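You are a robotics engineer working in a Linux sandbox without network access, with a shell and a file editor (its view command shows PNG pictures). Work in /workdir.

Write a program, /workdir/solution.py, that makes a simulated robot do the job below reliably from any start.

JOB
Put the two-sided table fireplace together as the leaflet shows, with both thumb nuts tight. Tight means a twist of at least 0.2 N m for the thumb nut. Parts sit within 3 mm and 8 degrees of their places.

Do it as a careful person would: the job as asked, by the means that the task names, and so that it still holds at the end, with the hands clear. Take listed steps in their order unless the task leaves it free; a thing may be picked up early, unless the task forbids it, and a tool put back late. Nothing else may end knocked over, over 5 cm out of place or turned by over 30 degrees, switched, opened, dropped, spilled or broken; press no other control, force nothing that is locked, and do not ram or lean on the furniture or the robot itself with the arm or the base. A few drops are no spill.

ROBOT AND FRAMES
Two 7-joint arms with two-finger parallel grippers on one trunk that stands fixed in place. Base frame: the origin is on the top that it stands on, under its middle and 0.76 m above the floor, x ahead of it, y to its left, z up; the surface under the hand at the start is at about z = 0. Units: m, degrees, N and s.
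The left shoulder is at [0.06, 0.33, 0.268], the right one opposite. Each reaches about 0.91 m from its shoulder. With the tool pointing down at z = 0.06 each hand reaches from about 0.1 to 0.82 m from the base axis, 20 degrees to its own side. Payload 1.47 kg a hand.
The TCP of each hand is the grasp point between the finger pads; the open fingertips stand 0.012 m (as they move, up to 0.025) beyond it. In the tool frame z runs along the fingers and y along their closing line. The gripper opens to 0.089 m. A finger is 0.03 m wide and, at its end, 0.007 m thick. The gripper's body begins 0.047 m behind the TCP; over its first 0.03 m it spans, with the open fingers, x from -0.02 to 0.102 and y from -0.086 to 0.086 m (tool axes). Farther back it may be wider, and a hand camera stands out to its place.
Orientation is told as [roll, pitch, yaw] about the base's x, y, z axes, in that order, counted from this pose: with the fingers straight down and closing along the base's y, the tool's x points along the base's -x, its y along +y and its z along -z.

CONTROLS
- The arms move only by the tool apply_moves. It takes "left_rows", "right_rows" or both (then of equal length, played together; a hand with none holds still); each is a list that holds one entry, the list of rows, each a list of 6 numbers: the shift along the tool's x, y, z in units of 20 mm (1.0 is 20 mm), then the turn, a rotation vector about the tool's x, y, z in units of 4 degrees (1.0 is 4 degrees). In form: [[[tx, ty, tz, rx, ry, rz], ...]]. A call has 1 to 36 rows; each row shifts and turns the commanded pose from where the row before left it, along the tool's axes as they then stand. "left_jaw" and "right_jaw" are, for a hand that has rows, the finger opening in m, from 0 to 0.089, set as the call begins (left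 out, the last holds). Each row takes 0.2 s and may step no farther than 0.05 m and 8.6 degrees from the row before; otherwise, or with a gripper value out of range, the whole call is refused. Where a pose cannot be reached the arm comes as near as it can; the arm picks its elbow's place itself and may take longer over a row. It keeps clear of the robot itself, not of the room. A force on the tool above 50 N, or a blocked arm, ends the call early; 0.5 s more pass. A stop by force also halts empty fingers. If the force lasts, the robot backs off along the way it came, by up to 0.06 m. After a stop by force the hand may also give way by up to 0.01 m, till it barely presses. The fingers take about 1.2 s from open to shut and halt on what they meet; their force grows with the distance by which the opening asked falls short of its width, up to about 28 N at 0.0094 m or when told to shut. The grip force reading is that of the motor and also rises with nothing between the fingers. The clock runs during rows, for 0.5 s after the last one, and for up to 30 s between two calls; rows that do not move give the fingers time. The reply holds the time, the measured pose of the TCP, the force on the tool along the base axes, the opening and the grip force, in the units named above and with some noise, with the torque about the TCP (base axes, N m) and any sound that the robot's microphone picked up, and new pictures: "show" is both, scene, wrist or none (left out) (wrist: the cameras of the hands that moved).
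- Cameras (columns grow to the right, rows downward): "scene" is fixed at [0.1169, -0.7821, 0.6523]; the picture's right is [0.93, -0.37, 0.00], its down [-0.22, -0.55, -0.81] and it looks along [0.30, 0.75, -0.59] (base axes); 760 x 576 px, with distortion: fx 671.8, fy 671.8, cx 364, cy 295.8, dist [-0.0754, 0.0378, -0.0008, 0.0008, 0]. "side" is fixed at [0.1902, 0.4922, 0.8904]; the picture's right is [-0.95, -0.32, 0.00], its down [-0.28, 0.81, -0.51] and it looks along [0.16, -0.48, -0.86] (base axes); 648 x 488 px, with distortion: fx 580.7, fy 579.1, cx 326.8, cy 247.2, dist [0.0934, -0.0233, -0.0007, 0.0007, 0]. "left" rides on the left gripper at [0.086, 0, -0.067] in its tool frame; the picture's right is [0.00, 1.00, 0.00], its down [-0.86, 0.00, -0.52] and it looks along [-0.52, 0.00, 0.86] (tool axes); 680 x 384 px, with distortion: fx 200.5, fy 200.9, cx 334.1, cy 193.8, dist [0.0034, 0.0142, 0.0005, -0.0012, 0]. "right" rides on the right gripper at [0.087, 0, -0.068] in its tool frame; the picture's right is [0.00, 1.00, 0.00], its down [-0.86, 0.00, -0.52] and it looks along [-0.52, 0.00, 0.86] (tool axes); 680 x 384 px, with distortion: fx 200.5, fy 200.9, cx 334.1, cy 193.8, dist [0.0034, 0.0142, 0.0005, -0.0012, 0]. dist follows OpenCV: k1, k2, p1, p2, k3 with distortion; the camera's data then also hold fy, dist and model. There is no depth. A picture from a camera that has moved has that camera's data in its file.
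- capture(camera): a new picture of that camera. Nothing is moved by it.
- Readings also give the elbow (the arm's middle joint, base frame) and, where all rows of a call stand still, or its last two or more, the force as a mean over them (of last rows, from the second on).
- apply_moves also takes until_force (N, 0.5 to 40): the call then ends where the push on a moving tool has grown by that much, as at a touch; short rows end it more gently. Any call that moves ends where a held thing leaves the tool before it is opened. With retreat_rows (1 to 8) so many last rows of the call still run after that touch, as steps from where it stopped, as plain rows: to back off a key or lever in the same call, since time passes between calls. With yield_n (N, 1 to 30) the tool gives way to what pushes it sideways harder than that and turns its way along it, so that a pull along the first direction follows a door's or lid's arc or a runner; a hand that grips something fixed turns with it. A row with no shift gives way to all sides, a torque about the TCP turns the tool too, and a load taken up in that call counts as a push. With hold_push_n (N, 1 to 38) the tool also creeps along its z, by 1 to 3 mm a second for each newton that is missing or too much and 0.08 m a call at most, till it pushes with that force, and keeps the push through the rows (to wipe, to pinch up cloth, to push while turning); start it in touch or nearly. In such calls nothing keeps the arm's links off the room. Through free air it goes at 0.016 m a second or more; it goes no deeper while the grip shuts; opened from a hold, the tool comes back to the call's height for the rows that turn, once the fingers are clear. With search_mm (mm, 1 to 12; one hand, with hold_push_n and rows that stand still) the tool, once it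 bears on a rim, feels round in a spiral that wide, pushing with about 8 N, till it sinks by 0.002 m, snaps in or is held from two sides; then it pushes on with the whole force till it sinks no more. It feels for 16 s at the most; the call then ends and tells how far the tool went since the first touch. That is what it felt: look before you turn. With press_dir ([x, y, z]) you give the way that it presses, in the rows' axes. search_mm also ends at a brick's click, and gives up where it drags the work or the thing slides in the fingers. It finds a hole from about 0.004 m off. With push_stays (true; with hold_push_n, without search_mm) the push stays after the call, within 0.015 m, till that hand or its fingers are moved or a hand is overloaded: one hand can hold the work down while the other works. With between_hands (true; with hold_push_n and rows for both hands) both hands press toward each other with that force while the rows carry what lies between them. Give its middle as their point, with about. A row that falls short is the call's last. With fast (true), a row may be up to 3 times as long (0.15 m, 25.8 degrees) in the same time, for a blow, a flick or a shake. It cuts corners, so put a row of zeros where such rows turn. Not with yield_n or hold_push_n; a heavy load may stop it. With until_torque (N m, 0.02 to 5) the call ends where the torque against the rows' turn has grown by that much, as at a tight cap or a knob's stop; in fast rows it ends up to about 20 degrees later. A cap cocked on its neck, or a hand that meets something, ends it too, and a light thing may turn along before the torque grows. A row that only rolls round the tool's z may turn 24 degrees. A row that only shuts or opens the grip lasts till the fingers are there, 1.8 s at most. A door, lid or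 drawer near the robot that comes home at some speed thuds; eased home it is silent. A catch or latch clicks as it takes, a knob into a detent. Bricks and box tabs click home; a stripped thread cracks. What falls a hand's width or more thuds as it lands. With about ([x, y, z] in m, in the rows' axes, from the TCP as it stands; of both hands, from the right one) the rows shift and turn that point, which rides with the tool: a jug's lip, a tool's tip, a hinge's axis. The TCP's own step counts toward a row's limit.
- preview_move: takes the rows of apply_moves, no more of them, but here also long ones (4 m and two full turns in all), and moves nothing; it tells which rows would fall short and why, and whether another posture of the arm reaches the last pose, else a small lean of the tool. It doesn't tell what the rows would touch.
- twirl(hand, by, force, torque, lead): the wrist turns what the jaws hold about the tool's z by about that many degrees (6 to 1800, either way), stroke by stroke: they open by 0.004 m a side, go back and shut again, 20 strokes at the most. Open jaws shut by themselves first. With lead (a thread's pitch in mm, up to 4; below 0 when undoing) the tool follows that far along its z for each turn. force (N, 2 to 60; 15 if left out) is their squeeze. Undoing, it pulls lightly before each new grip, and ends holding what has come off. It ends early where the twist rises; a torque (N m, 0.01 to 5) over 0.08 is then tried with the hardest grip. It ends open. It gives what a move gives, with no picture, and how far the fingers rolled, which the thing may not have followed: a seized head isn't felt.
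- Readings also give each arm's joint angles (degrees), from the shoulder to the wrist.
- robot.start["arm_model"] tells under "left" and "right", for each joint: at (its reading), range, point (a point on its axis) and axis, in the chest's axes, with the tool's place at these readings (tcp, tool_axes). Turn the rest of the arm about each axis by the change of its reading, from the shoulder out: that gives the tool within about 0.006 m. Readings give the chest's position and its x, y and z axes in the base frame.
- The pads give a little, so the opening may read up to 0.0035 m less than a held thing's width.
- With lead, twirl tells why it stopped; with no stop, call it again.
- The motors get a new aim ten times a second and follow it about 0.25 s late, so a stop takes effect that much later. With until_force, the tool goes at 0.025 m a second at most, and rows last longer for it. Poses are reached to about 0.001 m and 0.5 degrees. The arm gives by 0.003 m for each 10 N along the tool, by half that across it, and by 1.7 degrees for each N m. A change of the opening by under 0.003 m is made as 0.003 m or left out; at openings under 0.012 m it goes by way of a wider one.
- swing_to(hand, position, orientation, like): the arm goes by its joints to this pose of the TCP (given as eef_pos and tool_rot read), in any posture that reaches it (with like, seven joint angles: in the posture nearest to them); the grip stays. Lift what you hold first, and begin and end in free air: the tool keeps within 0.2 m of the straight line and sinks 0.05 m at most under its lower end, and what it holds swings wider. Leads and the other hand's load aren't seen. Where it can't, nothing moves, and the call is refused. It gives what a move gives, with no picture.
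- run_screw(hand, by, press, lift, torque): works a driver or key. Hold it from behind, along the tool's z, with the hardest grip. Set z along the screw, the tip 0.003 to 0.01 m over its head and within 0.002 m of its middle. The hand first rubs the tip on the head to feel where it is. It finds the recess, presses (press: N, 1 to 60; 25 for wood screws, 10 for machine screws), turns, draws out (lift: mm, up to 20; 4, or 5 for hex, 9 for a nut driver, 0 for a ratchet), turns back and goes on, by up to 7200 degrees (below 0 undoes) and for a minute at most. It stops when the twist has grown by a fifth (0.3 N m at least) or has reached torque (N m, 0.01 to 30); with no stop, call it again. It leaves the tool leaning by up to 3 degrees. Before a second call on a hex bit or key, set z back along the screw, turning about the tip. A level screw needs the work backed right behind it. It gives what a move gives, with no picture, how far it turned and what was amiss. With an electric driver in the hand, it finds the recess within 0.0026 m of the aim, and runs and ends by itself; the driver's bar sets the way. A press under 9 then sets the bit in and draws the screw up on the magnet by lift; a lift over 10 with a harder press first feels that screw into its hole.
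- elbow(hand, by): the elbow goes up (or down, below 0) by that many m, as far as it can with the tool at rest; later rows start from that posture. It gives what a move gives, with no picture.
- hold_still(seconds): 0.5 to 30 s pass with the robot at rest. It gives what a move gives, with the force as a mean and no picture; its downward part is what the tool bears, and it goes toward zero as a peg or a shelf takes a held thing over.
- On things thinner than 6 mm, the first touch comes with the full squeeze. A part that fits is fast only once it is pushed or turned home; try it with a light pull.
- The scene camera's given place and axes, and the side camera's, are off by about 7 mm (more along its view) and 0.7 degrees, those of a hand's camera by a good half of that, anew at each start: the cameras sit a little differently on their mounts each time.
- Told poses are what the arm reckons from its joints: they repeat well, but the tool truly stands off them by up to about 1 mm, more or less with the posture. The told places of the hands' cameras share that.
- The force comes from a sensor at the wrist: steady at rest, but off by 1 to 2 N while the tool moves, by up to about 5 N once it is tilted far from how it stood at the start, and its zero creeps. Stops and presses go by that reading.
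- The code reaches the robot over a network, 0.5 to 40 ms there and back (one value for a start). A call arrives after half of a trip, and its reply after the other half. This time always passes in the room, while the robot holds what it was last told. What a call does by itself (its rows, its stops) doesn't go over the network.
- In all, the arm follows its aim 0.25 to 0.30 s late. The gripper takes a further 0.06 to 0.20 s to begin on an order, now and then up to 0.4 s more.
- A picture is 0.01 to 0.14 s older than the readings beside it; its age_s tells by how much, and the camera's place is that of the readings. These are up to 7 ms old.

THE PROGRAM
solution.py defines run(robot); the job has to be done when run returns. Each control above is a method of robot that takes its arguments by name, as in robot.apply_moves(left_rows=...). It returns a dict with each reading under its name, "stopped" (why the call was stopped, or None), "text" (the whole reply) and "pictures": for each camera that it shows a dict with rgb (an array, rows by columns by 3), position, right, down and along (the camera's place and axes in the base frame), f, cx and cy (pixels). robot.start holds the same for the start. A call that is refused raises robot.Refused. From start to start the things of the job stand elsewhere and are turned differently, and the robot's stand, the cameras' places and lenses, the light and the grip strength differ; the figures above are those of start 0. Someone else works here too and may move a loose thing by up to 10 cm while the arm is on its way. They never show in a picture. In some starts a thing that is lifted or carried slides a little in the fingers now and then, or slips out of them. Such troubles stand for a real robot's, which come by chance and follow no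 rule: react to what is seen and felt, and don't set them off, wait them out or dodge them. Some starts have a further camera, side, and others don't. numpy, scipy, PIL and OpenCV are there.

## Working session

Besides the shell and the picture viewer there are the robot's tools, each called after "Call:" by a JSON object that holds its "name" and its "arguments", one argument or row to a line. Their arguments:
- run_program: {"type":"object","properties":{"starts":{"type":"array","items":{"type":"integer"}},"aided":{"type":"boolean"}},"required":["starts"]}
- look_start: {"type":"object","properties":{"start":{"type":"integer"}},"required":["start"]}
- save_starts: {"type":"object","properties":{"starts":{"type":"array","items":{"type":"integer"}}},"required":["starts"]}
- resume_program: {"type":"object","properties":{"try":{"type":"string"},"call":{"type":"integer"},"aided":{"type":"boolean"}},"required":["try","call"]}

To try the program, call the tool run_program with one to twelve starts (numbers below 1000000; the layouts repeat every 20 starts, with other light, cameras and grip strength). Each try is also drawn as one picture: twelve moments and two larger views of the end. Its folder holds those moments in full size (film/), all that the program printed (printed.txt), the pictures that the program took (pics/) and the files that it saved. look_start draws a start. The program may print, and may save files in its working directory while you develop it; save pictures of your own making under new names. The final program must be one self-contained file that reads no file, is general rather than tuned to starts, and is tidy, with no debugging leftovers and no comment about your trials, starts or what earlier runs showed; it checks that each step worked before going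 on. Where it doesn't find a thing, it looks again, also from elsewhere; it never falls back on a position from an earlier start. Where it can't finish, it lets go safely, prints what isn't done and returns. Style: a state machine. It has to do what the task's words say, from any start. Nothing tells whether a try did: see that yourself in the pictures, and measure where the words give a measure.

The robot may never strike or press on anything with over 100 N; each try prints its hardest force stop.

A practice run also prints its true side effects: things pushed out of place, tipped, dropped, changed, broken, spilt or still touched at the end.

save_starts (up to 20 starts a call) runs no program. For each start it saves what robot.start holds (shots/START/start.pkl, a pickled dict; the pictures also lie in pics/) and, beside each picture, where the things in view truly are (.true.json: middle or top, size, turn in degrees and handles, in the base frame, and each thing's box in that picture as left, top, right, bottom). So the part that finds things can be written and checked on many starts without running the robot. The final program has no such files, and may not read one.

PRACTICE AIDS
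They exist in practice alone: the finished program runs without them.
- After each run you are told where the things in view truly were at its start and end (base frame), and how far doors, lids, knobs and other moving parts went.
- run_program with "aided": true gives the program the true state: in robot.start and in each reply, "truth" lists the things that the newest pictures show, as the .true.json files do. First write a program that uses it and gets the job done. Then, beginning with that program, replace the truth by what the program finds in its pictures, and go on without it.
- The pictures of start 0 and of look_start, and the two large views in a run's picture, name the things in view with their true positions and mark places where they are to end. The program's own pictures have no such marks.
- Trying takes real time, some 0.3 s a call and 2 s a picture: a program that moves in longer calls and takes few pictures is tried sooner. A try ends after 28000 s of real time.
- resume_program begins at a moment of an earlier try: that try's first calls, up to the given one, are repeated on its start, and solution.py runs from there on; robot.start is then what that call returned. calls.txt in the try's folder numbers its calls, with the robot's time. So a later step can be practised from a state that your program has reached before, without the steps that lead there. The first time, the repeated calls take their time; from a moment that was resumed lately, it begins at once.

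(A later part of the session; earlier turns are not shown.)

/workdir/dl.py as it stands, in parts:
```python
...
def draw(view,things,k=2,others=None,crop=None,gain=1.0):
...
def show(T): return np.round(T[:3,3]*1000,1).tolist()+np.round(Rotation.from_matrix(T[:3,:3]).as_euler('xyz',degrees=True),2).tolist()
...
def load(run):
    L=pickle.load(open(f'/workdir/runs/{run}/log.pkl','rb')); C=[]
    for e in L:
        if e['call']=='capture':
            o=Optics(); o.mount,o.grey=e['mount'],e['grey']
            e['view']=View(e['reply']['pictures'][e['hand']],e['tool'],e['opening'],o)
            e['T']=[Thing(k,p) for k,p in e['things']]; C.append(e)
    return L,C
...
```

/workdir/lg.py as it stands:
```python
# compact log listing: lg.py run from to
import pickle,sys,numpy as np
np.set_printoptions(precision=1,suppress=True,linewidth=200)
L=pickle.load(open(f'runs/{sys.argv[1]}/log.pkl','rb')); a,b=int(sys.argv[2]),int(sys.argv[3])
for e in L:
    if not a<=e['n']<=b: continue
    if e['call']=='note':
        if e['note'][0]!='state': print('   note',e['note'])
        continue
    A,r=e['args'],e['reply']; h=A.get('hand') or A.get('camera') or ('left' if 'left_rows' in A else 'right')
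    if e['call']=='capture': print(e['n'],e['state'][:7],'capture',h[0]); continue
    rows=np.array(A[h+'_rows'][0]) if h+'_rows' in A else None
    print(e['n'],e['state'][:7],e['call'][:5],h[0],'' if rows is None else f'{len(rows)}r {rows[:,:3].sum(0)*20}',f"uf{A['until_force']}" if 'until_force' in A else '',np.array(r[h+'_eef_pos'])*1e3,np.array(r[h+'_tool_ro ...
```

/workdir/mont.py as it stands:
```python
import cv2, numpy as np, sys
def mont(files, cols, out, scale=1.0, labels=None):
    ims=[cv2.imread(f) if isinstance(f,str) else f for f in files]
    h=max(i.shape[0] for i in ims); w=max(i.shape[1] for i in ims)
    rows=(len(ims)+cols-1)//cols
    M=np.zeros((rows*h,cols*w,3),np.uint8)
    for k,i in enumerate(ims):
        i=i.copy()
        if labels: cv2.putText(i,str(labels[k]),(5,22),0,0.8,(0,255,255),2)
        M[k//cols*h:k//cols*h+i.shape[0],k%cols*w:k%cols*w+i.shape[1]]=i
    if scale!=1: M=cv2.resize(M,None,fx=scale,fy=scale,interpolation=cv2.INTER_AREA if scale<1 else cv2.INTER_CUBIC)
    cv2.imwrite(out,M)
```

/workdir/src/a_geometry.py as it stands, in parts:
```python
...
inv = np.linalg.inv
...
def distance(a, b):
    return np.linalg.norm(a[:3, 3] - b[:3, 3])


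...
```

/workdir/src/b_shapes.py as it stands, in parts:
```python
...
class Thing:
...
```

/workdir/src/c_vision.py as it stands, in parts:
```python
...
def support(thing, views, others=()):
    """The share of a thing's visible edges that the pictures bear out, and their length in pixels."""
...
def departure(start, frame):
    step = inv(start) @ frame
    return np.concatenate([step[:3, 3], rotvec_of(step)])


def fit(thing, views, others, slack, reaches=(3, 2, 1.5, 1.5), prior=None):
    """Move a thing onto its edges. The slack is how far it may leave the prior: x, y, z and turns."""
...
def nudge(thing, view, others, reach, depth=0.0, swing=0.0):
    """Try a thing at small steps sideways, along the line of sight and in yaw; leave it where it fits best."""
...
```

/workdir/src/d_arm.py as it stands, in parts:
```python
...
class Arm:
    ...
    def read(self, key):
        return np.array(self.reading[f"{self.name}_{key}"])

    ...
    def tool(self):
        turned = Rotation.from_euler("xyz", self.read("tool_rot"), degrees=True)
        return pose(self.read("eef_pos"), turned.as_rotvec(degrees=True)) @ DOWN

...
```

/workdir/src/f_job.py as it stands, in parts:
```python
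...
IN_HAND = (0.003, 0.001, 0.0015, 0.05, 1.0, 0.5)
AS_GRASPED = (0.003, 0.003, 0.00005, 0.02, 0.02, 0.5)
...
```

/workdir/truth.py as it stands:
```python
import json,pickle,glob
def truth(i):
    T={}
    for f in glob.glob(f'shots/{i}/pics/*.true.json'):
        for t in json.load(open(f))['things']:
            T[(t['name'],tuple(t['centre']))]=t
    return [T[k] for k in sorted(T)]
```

```bash
cd /workdir; python3 lg.py 013_start11 44 72 | grep -v -E "hold_|capture" | cut -c1-150; python3 lg.py 013_start5 208 256 | grep -E "uf|grasp|carry" | cut -c1-150
```

```text
46 grasp apply l 1r [ 0.3 -0.3  0. ]  [448.1 221.2  99.5] [ 0.1  0.1 94.7] F [ 0.2 -0.1  0.4] w 46.4  
47 grasp apply l 17r [-0.  0. 50.] uf3 [448.5 220.9  49.6] [ 0.2  0.1 94.7] F [0.3 0.  0.1] w 46.4  
48 grasp apply l 1r [0. 0. 0.]  [448.5 220.8  49.8] [ 0.2  0.1 94.7] F [-1.1  0.3  2.7] w 34.0  
49 carry apply l 4r [  0.   0. -20.]  [448.3 220.5  70.3] [ 0.1  0.  94.7] F [-0.1  0.1 -1.8] w 34.0 [280.8 -27.2   4.5] 
50 carry apply l 4r [   0.    -0.  -155.6]  [447.9 221.1 225.6] [ 0.2 -0.1 94.7] F [ 0.2  0.  -1.6] w 34.0 [281.5 -26.7 159.9] 
51 carry swing l   [420.3   0.2 225. ] [ 0.1  0.2 90.2] F [ 0.1 -0.1 -1.8] w 34.0 [ 60.6  -0.8 159.1] 
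52 carry apply l 1r [0. 0. 0.] uf4 [419.6  -0.5 225. ] [ 0.1  0.2 90.2] F [ 0.1 -0.1 -1.6] w 34.0 [ 59.9  -0.1 159.1] 
55 align apply l 4r [60.2 -0.9 -0. ]  [420.1 -60.6 224.4] [ 0.2 -0.1 89.7] F [ 0.1  0.1 -2.1] w 34.0 [  0.2   0.4 158.7] 
56 align apply l 34r [  0.   -0.  134.1] uf4 [420.5 -60.1  92.2] [ 0.2 -0.1 89.7] F [ 0.3  0.1 -1.6] w 34.0 [ 0.7 -0.  26.5] 
59 enter apply l 1r [ 0.1 -0.1 -2.4]  [419.4 -61.   94.6] [ 0.   4.7 90.1] F [ 0.1 -0.2 -1.7] w 34.0 [-3.9  1.1 26.6] 
60 enter apply l 2r [-0.7 -1.   6.4]  [421.4 -60.5  88.5] [ 0.   4.7 90.2] F [ 0.4  0.  -1.8] w 34.0 [-3.4 -0.9 20.5] 
61 enter apply l 17r [-0.9 -0.  10. ] uf1.5 [420.8 -59.7  77.7] [ 0.   4.7 90.1] F [ 0.1 -0.1 -1.9] w 34.0 [-2.6 -0.3  9.7] 
62 level_o apply l 20r [-10.   -0.   -0.9] uf1 [420.8 -58.4  78.1] [ 0.1  4.7 90.2] F [-0.1  0.2 -2.1] w 34.0 [-1.3 -0.2 10.1] the force on the tool c
63 level_o apply l 8r [4.1 0.  5.7] uf3 [420.9 -60.5  76.3] [ 0.1  3.5 89.9] F [-0.6 -0.5 -2.2] w 34.0 [-2.4 -0.5  8.8] the force on the tool changed 
64 level_o apply l 1r [-2.   0.1 -1.9]  [420.9 -57.9  77.7] [ 0.   5.1 89.9] F [-0.7 -0.1 -2. ] w 34.0 [-1.1 -0.5  9.5] 
65 level_o apply l 20r [-10.   -0.   -0.9] uf1.5 [420.9 -57.6  77.7] [-0.1  5.1 89.9] F [-1.3  0.  -1.1] w 34.0 [-0.8 -0.6  9.5] the force on the tool
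66 level_o apply l 8r [4.1 0.  5.7] uf3 [420.8 -59.7  76.9] [-0.1  2.4 89.9] F [-1.6  0.5 -0.6] w 34.0 [-0.7 -0.5 10. ] the force on the tool changed 
67 level_o apply l 1r [-2.  -0.1 -0.9]  [420.8 -57.5  76.4] [-0.1  3.3 89.9] F [-0.7 -1.6 -2.5] w 34.0 [ 0.7 -0.5  9. ] 
68 level_o apply l 20r [-10.   -0.   -0.9] uf2.5 [420.9 -57.4  76.8] [ 0.   3.4 89.9] F [-0.3 -1.2 -1.7] w 34.0 [ 0.7 -0.5  9.4] the force on the tool
69 level_o apply l 8r [4.1 0.  5.7] uf3 [420.9 -59.2  73.6] [ 0.   0.7 89.9] F [-0.6  0.  -2.1] w 34.0 [ 1.1 -0.5  7.5] the force on the tool changed 
70 level_o apply l 1r [-1.7  0.  -3.3]  [420.9 -58.1  76.9] [ 0.   2.7 89.9] F [-1.8 -0.4 -2.5] w 34.0 [ 0.6 -0.5  9.8] 
71 recover apply l 35r [  12.9    0.  -147.3] uf12 [421.3 -64.3 225.2] [ 0.1  3.  89.9] F [ 0.  0. -2.] w 34.0 [ -5.8  -0.9 158. ] 
72 carry swing l   [420.2  -0.5 225. ] [ 0.  -0.1 89.7] F [-0.3 -0.1 -1.5] w 34.0 [ 60.4   0.2 159.4] 
210 grasp apply l 1r [-0.3 -0.1  0. ]  [220.5 126.4  76.6] [-0.1  0.  88.8] F [ 1.3 -0.1  0.2] w 52.4  
211 grasp apply l 10r [ 0.   0.  28.9] uf3 [220.3 126.6  47.6] [ 0.  -0.1 88.8] F [ 1.4 -0.2  0.2] w 52.4  
212 grasp apply l 1r [0. 0. 0.]  [220.2 126.6  47.7] [ 0.  -0.1 88.8] F [1.5 0.3 1.6] w 39.9  
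213 carry apply l 4r [ -0.   0. -20.]  [220.5 126.7  67.1] [ 0.  -0.1 88.8] F [ 1.3 -0.1 -1.7] w 39.9 [ 199.2 -312.1  -47.6] 
214 carry apply l 4r [  -0.   -0. -156.]  [220.  126.6 223.2] [ 0.  -0.1 88.8] F [ 1.5 -0.2 -1.7] w 39.9 [ 199.7 -312.   108.5] 
215 carry swing l   [ 358.9 -186.2  222.9] [ -0.1   0.1 180. ] F [ 1.4 -0.4 -1.9] w 39.9 [ 59.7   0.4 108.2] 
219 align apply l 4r [ 0. -0. 15.] uf4 [ 420.3 -184.9  207.7] [ -0.1   0.1 179.9] F [ 1.5 -0.3 -1.3] w 39.9 [-0.2 -0.6 93. ] 
223 enter apply l 5r [-0.  -0.  17.5] uf4 [ 417.7 -185.   190.2] [ -0.1   0.1 179.4] F [ 1.5 -0.3 -1.6] w 39.9 [-0.2 -0.2 75.5] 
225 enter apply l 17r [-0.  0. 10.] uf1.5 [ 418.1 -185.   186.4] [ -0.1   0.1 179.4] F [ 1.8 -0.1 -1.2] w 39.9 [-0.6 -0.2 71.7] the force on the tool 
227 enter apply l 10r [-0.   0.   5.5] uf1.5 [ 416.5 -186.1  187.1] [ -0.1   0.1 179.4] F [ 1.5 -0.2 -1.6] w 39.9 [ 1.   0.9 72.4] the force on the to
229 enter apply l 10r [-0.   0.   5.5] uf1.5 [ 418.6 -184.7  185.8] [ -0.1   0.1 179.4] F [ 1.6 -0.1 -1.3] w 39.9 [-1.1 -0.5 71.1] the force on the to
231 enter apply l 10r [-0.   0.   5.5] uf1.5 [ 416.6 -184.7  187.1] [ -0.1   0.1 179.4] F [ 1.6 -0.2 -1.6] w 39.9 [ 0.9 -0.5 72.4] the force on the to
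233 enter apply l 10r [-0.   0.   5.5] uf1.5 [ 418.1 -185.9  186.1] [ -0.1   0.1 179.4] F [ 1.8 -0.2 -1.5] w 39.9 [-0.6  0.7 71.4] the force on the to
235 enter apply l 10r [-0.   0.   5.5] uf1.5 [ 416.9 -185.1  187.1] [ -0.1   0.1 179.4] F [ 1.4 -0.2 -1.5] w 39.9 [ 0.6 -0.1 72.4] the force on the to
237 enter apply l 10r [-0.   0.   5.5] uf1.5 [ 416.7 -185.3  187.2] [ -0.1   0.1 179.4] F [ 1.4 -0.2 -1.5] w 39.9 [ 0.8  0.1 72.5] the force on the to
239 enter apply l 10r [-0.   0.   5.5] uf1.5 [ 418.7 -185.   184.3] [ -0.1   0.1 179.4] F [ 2.2 -0.2 -1.8] w 39.9 [-1.2 -0.2 69.6] the force on the to
241 enter apply l 10r [-0.   0.   5.5] uf1.5 [ 417.6 -185.9  186.9] [ -0.1   0.2 179.4] F [ 2.5  0.4 -0.1] w 39.9 [-0.2  0.7 72.2] the force on the to
243 enter apply l 10r [-0.   0.   5.5] uf1.5 [ 417.1 -184.6  187.4] [ -0.1   0.1 179.4] F [ 1.5 -0.2 -1.7] w 39.9 [ 0.4 -0.6 72.7] the force on the to
245 enter apply l 10r [-0.   0.   5.5] uf1.5 [ 418.2 -184.3  185.9] [ -0.1   0.1 179.4] F [ 1.6 -0.2 -1.4] w 39.9 [-0.7 -0.9 71.2] the force on the to
247 enter apply l 10r [-0.   0.   5.5] uf1.5 [ 416.9 -184.7  187.3] [ -0.1   0.1 179.4] F [ 1.4 -0.2 -1.6] w 39.9 [ 0.6 -0.5 72.6] the force on the to
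249 enter apply l 10r [-0.   0.   5.5] uf1.5 [ 417.9 -186.3  186.4] [ -0.1   0.1 179.4] F [ 1.5 -0.2 -1.6] w 39.9 [-0.4  1.1 71.7] the force on the to
251 enter apply l 10r [-0.   0.   5.5] uf1.5 [ 417.9 -185.3  186.3] [ -0.1   0.1 179.4] F [ 2.  -0.3 -0.8] w 39.9 [-0.4  0.1 71.6] the force on the to
253 enter apply l 10r [-0.   0.   5.5] uf1.5 [ 417.2 -183.8  187.2] [ -0.1   0.1 179.4] F [ 1.4 -0.3 -1.7] w 39.9 [ 0.3 -1.4 72.5] the force on the to
255 enter apply l 10r [-0.   0.   5.5] uf1.5 [ 416.7 -186.2  187.1] [ -0.1   0.1 179.4] F [ 1.4 -0.2 -1.5] w 39.9 [ 0.8  1.  72.4] the force on the to
256 recover apply l 9r [ -0.    0.  -35.6] uf12 [ 417.  -186.2  223.2] [ -0.1   0.1 179.4] F [ 1.4 -0.1 -1.5] w 39.9 [  0.5   1.  108.5] 
```

```bash
cd /workdir && cat > t22.py <<'EOF'
exec(open('dl.py').read())
L,C=load(sys.argv[1]); ims=[]
for n in map(int,sys.argv[2:]):
    c=min(C,key=lambda c:abs(c['n']-n)); nxt=C[C.index(c)+1] if False else next(x for x in C if x['n']>c['n']); v=c['view']
    h=next(e['note'][3] for e in L if e['call']=='note' and e['note'][0]=='state' and e['n']>=c['n'])
    print(c['n'],c['state'],'plinth',show(c['T'][0].pose),'->',show(nxt['T'][0].pose),'hold',c['hold'] is not None and show(inv(c['hold'])),'->',h is not None and show(inv(h)))
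    T=nxt['T'][:1]
    if h is not None: T=T+[Thing(c['part'],v.tool@inv(h))]
    ims.append(draw(v,T,3,T+[t for t in nxt['T'][1:] if h is None or distance(t.pose,T[1].pose)>.03])[150:1050,450:1600])
mont(ims,2,'v/m.png')
EOF
python3 t22.py 013_start5 217 221
```

```text
217 align plinth [419.0, -86.0, 0.0, -0.0, -0.0, -90.19] -> [419.6, -85.4, 0.0, -0.0, -0.0, -90.23] hold [-0.0, 0.0, 42.7, 180.0, 0.0, 180.0] -> [1.6, 0.1, 42.7, 180.0, 0.0, 179.4]
221 align plinth [419.6, -85.4, 0.0, -0.0, -0.0, -90.23] -> [419.6, -85.3, 0.0, -0.01, -0.0, -90.23] hold [-0.9, -0.0, 42.7, -180.0, 0.0, 179.91] -> [1.6, 0.1, 42.7, 180.0, 0.0, 179.4]
```

View /workdir/v/m.png

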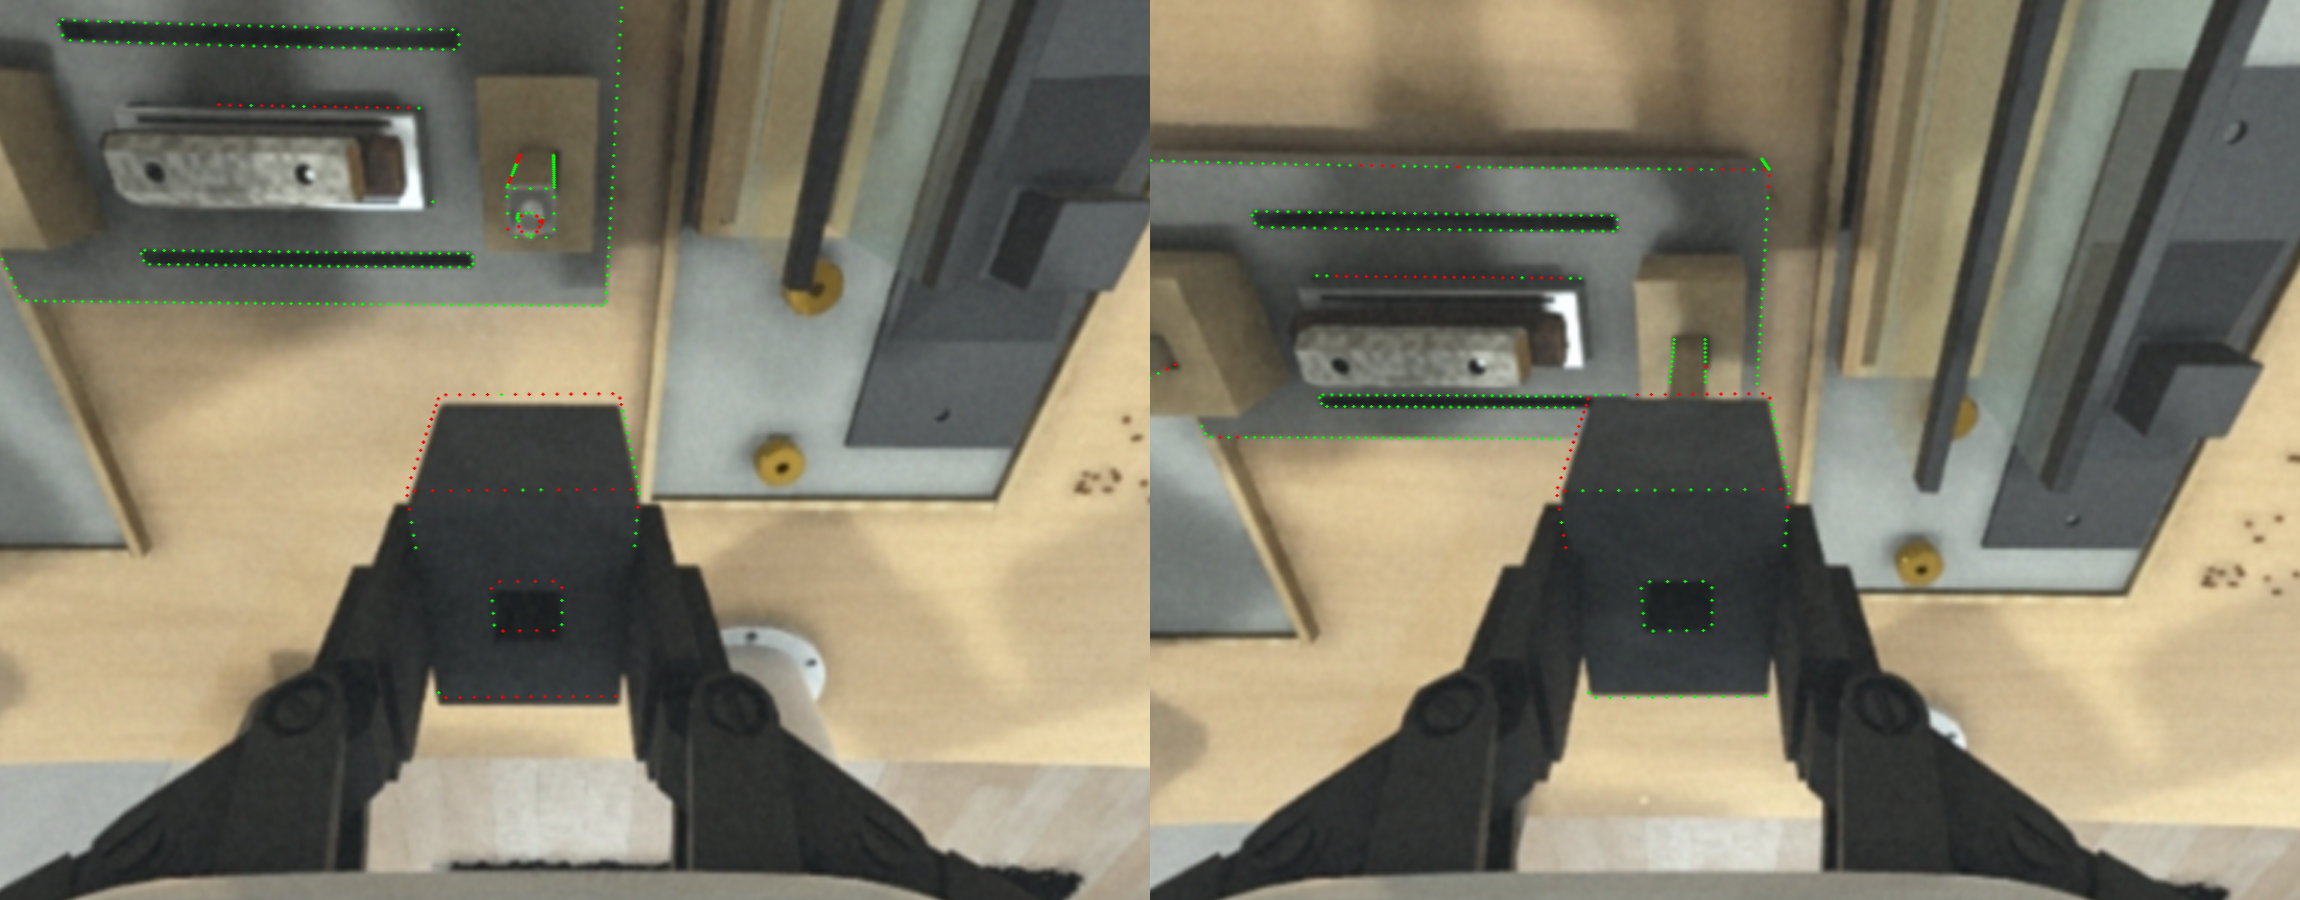

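```bash
cd /workdir && cat > t23.py <<'EOF'
exec(open('dl.py').read())
for run in sys.argv[1:]:
    L,C=load(run); print(run); last=None
    for c in C:
        if c['state']!='align': continue
        v=c['view']; g=[e for e in L if e['call']=='note' and e['note'][0]=='state' and e['note'][1]=='carry' and e['n']<c['n'] and e['step']==c['step']]
        h0=[x for x in g if L[L.index(x)-1]['state']=='grasp'][-1]['note'][3] if False else None
        i=max(k for k,e in enumerate(L) if e['call']=='note' and e['note'][:2]==('state','carry') and e['n']<c['n'] and L[k-1]['state']=='grasp'); h0=L[i]['note'][3]
        exp=v.tool@inv(h0); axes=np.kron(np.eye(2),np.abs(h0[:3,:3]))
        t=Thing(c['part'],v.tool@inv(c['hold'])); nudge(t,v,(),.002); fit(t,[v],(),axes@IN_HAND); s=support(t,[v])[0]
        d=departure(exp,t.pose); x=np.sign(h0[:2,0]@(1,1)); k=int(abs(h0[1,0])>.7)
        u=Thing(c['part'],t.pose); fit(u,[v],(),AS_GRASPED,prior=exp); s2=support(u,[v])[0]; d2=departure(exp,u.pose)
        print(('\n'+c['part'][:5]+c['hand'][0] if i!=last else ' |'),f"x{d[k]*x*1e3:5.1f} z{d[2]*1e3:5.1f} p{d[4-k]*x*(1-2*k):5.1f} {s:.2f}/{s2:.2f} x{d2[k]*x*1e3:5.1f}",end=''); last=i
    print()
EOF
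python3 t23.py 013_start3 013_start5 013_start11
```

```text
013_start3

burnel x -1.4 z -2.1 p  2.7 0.76/0.52 x  0.6 | x -1.6 z -2.2 p  3.0 0.82/0.57 x  0.6
brownl x  1.2 z  0.7 p  0.1 0.81/0.76 x  0.9 | x  1.4 z  0.9 p  0.1 0.78/0.72 x  1.0
whiter x  0.3 z  1.3 p -0.2 0.81/0.70 x -0.5 | x  0.5 z  1.6 p -0.4 0.87/0.71 x -0.5
sandsl x -0.5 z -0.1 p -0.1 0.86/0.86 x -0.5 | x -0.4 z  0.0 p -0.0 0.88/0.88 x -0.5
sandsl x -1.4 z -0.1 p -0.4 0.86/0.85 x -1.5 | x -1.3 z -0.1 p -0.6 0.85/0.82 x -1.4
slatel x -0.6 z -0.5 p  0.1 0.75/0.73 x  0.1 | x -0.6 z -0.5 p  0.3 0.80/0.78 x  0.1
slatel x -0.4 z -0.4 p  0.1 0.76/0.74 x -0.1 | x -0.4 z -0.3 p  0.3 0.72/0.72 x -0.0
sandsl x -0.2 z -0.1 p -0.4 0.78/0.77 x -0.2 | x -0.3 z -0.2 p  0.2 0.80/0.80 x  0.1
sandsl x -0.5 z -0.2 p  1.1 0.81/0.75 x  0.3 | x  0.2 z  0.1 p -1.0 0.69/0.71 x -0.0
glassr x  1.6 z  1.2 p -0.4 0.73/0.73 x  0.4 | x  1.2 z  1.0 p -0.3 0.87/0.85 x  0.4
glassr x  0.5 z  1.5 p -0.0 0.84/0.79 x  0.2 | x  1.1 z  1.1 p -0.3 0.84/0.83 x  0.2
hoodr x -0.1 z  0.8 p  0.1 0.72/0.61 x -0.3 | x -0.0 z  0.7 p  0.0 0.64/0.53 x -0.4
thumbr x  1.0 z  1.6 p  0.2 0.91/0.85 x -0.3 | x  0.6 z  1.2 p  0.1 0.84/0.84 x -0.4
thumbr x  0.7 z  1.0 p  0.3 0.88/0.83 x -0.2 | x  1.3 z  1.7 p  0.5 0.88/0.82 x -0.2
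013_start5

burnel x  0.2 z  0.3 p -0.1 0.81/0.81 x  0.1 | x  0.1 z  0.4 p -0.1 0.83/0.82 x -0.0
brownl x  0.7 z  1.7 p -0.0 0.84/0.65 x -0.2 | x  0.7 z  1.8 p -0.2 0.74/0.52 x -0.3
whiter x  0.3 z  0.9 p  0.7 0.69/0.64 x  0.2 | x  0.6 z  0.8 p  0.2 0.77/0.72 x  0.3
sandsl x -1.5 z -2.4 p  3.9 0.67/0.46 x  2.0 | x -2.5 z -2.8 p  5.3 0.87/0.51 x  1.5
sandsl x  0.1 z  0.6 p -0.3 0.90/0.88 x -0.3 | x  0.2 z  0.6 p -0.4 0.88/0.86 x -0.4
slatel x -0.7 z  0.4 p  0.4 0.73/0.72 x -0.9 | x -0.5 z -1.9 p  0.3 0.83/0.70 x  1.6 | x -0.4 z -4.3 p  0.2 0.77/0.46 x  3.9 | x -0.4 z -4.3 p  0.2 0.80/0.48 x  3.9 | x -0.6 z -4.4 p  0.2 0.76/0.46 x  3.9 | x -0.5 z -4.3 p  0.1 0.78/0.49 x  3.9 | x -0.6 z -4.4 p  0.8 0.78/0.45 x  4.1 | x  0.0 z -4.0 p  0.1 0.70/0.50 x  4.2
slatel x -0.5 z  0.2 p  0.6 0.77/0.76 x -0.4 | x -0.4 z  0.3 p  0.5 0.82/0.81 x -0.4
slatel x -0.4 z  0.5 p  0.4 0.80/0.76 x -0.6 | x -0.4 z  0.5 p  0.4 0.81/0.77 x -0.7
sandsl x -0.5 z  0.4 p  0.7 0.79/0.74 x -0.5 | x -0.4 z  0.5 p  0.6 0.81/0.77 x -0.4
sandsr x -0.5 z -2.0 p  0.6 0.77/0.58 x  2.2 | x -0.2 z -2.2 p  0.1 0.74/0.58 x  2.2
glassr x -0.4 z -2.9 p  0.5 0.76/0.64 x  1.3 | x -1.1 z -4.1 p  0.7 0.45/0.41 x  1.3
glassr x  0.6 z  0.3 p -0.0 0.88/0.88 x  0.4 | x  0.4 z  0.3 p  0.0 0.82/0.81 x  0.4
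hoodr x -0.8 z  0.2 p -0.2 0.66/0.63 x -1.1 | x -0.6 z  0.3 p -0.1 0.54/0.52 x -0.9
thumbr x  0.3 z  0.5 p -0.2 0.84/0.83 x -0.2 | x -0.7 z -0.4 p  0.0 0.77/0.78 x -0.2
thumbr x  0.1 z  0.5 p -0.0 0.68/0.66 x -0.3 | x  0.4 z  0.7 p -0.0 0.64/0.63 x -0.1
013_start11

burnel x  0.6 z  0.5 p -0.1 0.81/0.78 x  0.5 | x  0.6 z  0.5 p  0.0 0.84/0.82 x  0.5 | x  0.6 z  0.5 p -0.1 0.81/0.79 x  0.5 | x  0.7 z  0.5 p  0.0 0.84/0.81 x  0.5 | x  0.6 z  0.6 p -0.1 0.81/0.79 x  0.5 | x  0.6 z  0.5 p -0.0 0.84/0.82 x  0.4
brownl x  0.8 z  1.2 p  0.2 0.79/0.64 x  0.2 | x  0.8 z  1.3 p  0.2 0.77/0.62 x  0.2
whitel x  1.1 z  1.7 p -0.2 0.86/0.68 x  0.1 | x  1.2 z  1.8 p -0.3 0.87/0.63 x  0.1
sandsl x -0.4 z  0.8 p  0.2 0.80/0.76 x -0.8 | x -0.4 z  0.8 p  0.1 0.76/0.74 x -0.9
sandsl x -0.1 z  0.6 p  0.1 0.77/0.77 x -0.5 | x  0.0 z  0.8 p  0.0 0.77/0.73 x -0.5
slatel x  0.8 z  0.7 p -0.1 0.65/0.57 x -0.0 | x  0.8 z  0.7 p -0.1 0.66/0.58 x -0.0
slatel x  1.6 z -1.6 p -0.1 0.41/0.29 x  2.4 | x  0.0 z -3.7 p  1.2 0.71/0.52 x  5.0
sandsl x -0.2 z  0.4 p  0.4 0.82/0.76 x -0.2 | x  0.1 z  0.5 p  0.2 0.80/0.75 x -0.2
sandsl x  0.2 z  1.2 p -0.3 0.74/0.65 x -0.5 | x  0.3 z  0.8 p -0.1 0.74/0.67 x -0.5
glassr x  0.1 z -2.3 p  0.0 0.72/0.61 x  0.6 | x -2.3 z -3.4 p  1.0 0.86/0.66 x  0.6
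glassr x -2.4 z -2.1 p  1.1 0.77/0.64 x  0.3 | x -3.1 z -3.6 p  1.3 0.82/0.67 x  0.3
hoodr x  0.7 z -1.3 p  0.2 0.37/0.33 x  1.1 | x  0.1 z -4.0 p -0.4 0.63/0.15 x  2.1
thumbr x  0.8 z  1.4 p -0.1 0.88/0.84 x -0.6 | x  0.0 z  0.7 p  0.1 0.81/0.79 x -0.7
thumbr x -0.8 z  0.6 p -0.2 0.77/0.74 x -1.4 | x -1.1 z  0.3 p -0.1 0.73/0.70 x -1.5
```

```bash
cd /workdir
cat > t24.py <<'EOF'
# moves of loose things between surveys
exec(open('dl.py').read())
for run in sys.argv[1:]:
    L,C=load(run); prev=None
    for i,c in enumerate(C):
        if c['state']=='approach' and C[i-1]['state']=='survey' and i>12:
            j=i-1
            while C[j]['state']=='survey': j-=1
            A,B=C[j]['T'],c['T']
            print(run,c['n'],C[j]['state'],C[j-1]['state'],[(t.kind[:6],show(t.pose)[:3],show(t.pose)[5]) for t in A if not any(u.kind==t.kind and distance(u.pose,t.pose)<.005 for u in B)],'->',[(t.kind[:6],show(t.pose)[:3],show(t.pose)[5]) for t in B if not any(u.kind==t.kind and distance(u.pose,t.pose)<.005 for u in A)])
EOF
python3 t24.py 013_start3; python3 lg.py 013_start3 77 83 | cut -c1-150; cat t7.py
```

```text
013_start3 99 approach approach [('brown ', [514.9, 181.7, 6.7], 87.61), ('slate ', [328.9, 231.8, 4.2], 91.07), ('sandst', [258.9, 232.1, 4.4], 87.8), ('hood', [389.8, -410.7, 5.1], 0.26)] -> [('brown ', [513.3, 200.7, 4.2], 85.09), ('hood', [390.0, -404.8, 5.4], 0.22)]
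013_start3 279 approach verify [('slate ', [258.2, 135.8, 3.9], 89.72)] -> [('slate ', [328.8, 231.6, 4.3], 90.8)]
013_start3 359 approach verify [('sandst', [326.7, 116.0, 3.3], 49.04)] -> [('sandst', [258.5, 231.9, 4.0], 87.84)]
77 grasp apply l 1r [-0.3  0.1  0. ]  [515.9 206.4  61.4] [ 0.   0.2 87.7] F [ 0.  -0.3  0.1] w 31.6  
78 grasp apply l 9r [ 0.   0.  26.2] uf3 [515.8 205.5  35.9] [ 0.1  0.2 87.7] F [-0.2 -0.2 -0.4] w 31.6  
79 grasp apply l 1r [0. 0. 0.]  [515.8 205.5  35.8] [ 0.1  0.2 87.7] F [-0.3 -0.4 -0.4] w 20.1  
80 carry apply l 4r [ -0.   0. -20.]  [515.9 205.9  56.1] [ 0.   0.2 87.7] F [-0.3  0.   0.3] w 20.1 [267.2 -95.7 -25.6] 
81 carry apply l 4r [  -0.   -0. -156.]  [515.2 206.6 208.4] [ 0.1  0.1 87.7] F [ 0.1 -0.4 -0.1] w 0.0 [267.9 -95.  126.6] the held thing left the too
82 recover apply l 1r [0. 0. 0.]  [515.  206.6 208.4] [ 0.   0.1 87.7] F [-0.1 -0.3  0.2] w 8.2  
83 survey swing l   [379.1 150.7 260.4] [ 0.2  0.  89.8] F [ 0.1 -0.5  0. ] w 8.2  
exec(open('dl.py').read())
from truth import truth
PL={0:(.42,-.035)}
class R: pass
for s in range(20):
    R.start=pickle.load(open(f'shots/{s}/start.pkl','rb')); arms=[Arm(R,n) for n in('left','right')]
    TT=[t for t in true_things(truth(s)) if t.kind!='plinth']
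    best=[]
    for a in arms:
        v=a.view(R.start['pictures'][a.name])
        for p in candidates(v,'plinth',0,3):
            t=Thing('plinth',p);fit(t,[v],(),FREE,(5,4,3,2,2));best.append((merit(t,[v]),p))
    best.sort(key=lambda b:-b[0]); p=best[0][1]
    P=Thing('plinth',pose((round((p[0,3]-.02)/.05)*.05+.02,round((p[1,3]-.015)/.05)*.05+.015,0),(0,0,-90))); PL[s]=P.pose
    racks=[Thing('rack',t.pose) for t in TT if t.kind=='glass pane']
    loose=list(TT); done=[]; line=f'{s} {best[0][0]:.2f}/{best[2][0]:.2f} {P.pose[:2,3]} '; t0=time.time()
    for st in leaflet():
        base=P if st.base=='plinth' else done[0]
        tg=base.pose@st.place
        o=sorted(plans(arms,[t for t in loose if t.kind==st.kind],tg,[P]+loose+done+racks,P.pose[:3,3]),key=lambda x:x[0])
        if not o: line+='NONE '; part=[t for t in loose if t.kind==st.kind][0]
        else:
            c,pl=o[0]; part=pl.part; line+=f"{pl.arm.name[0]}{c:.0f}{'t' if lean_of(pl.grasp.take@DOWN)>1 else ''}{'w' if pl.grasp.width>.05 else ''} "
        loose.remove(part); part.pose=tg; done.append(part)
    print(line,round(time.time()-t0))
pickle.dump(PL,open('v/plinths.pkl','wb'))
```

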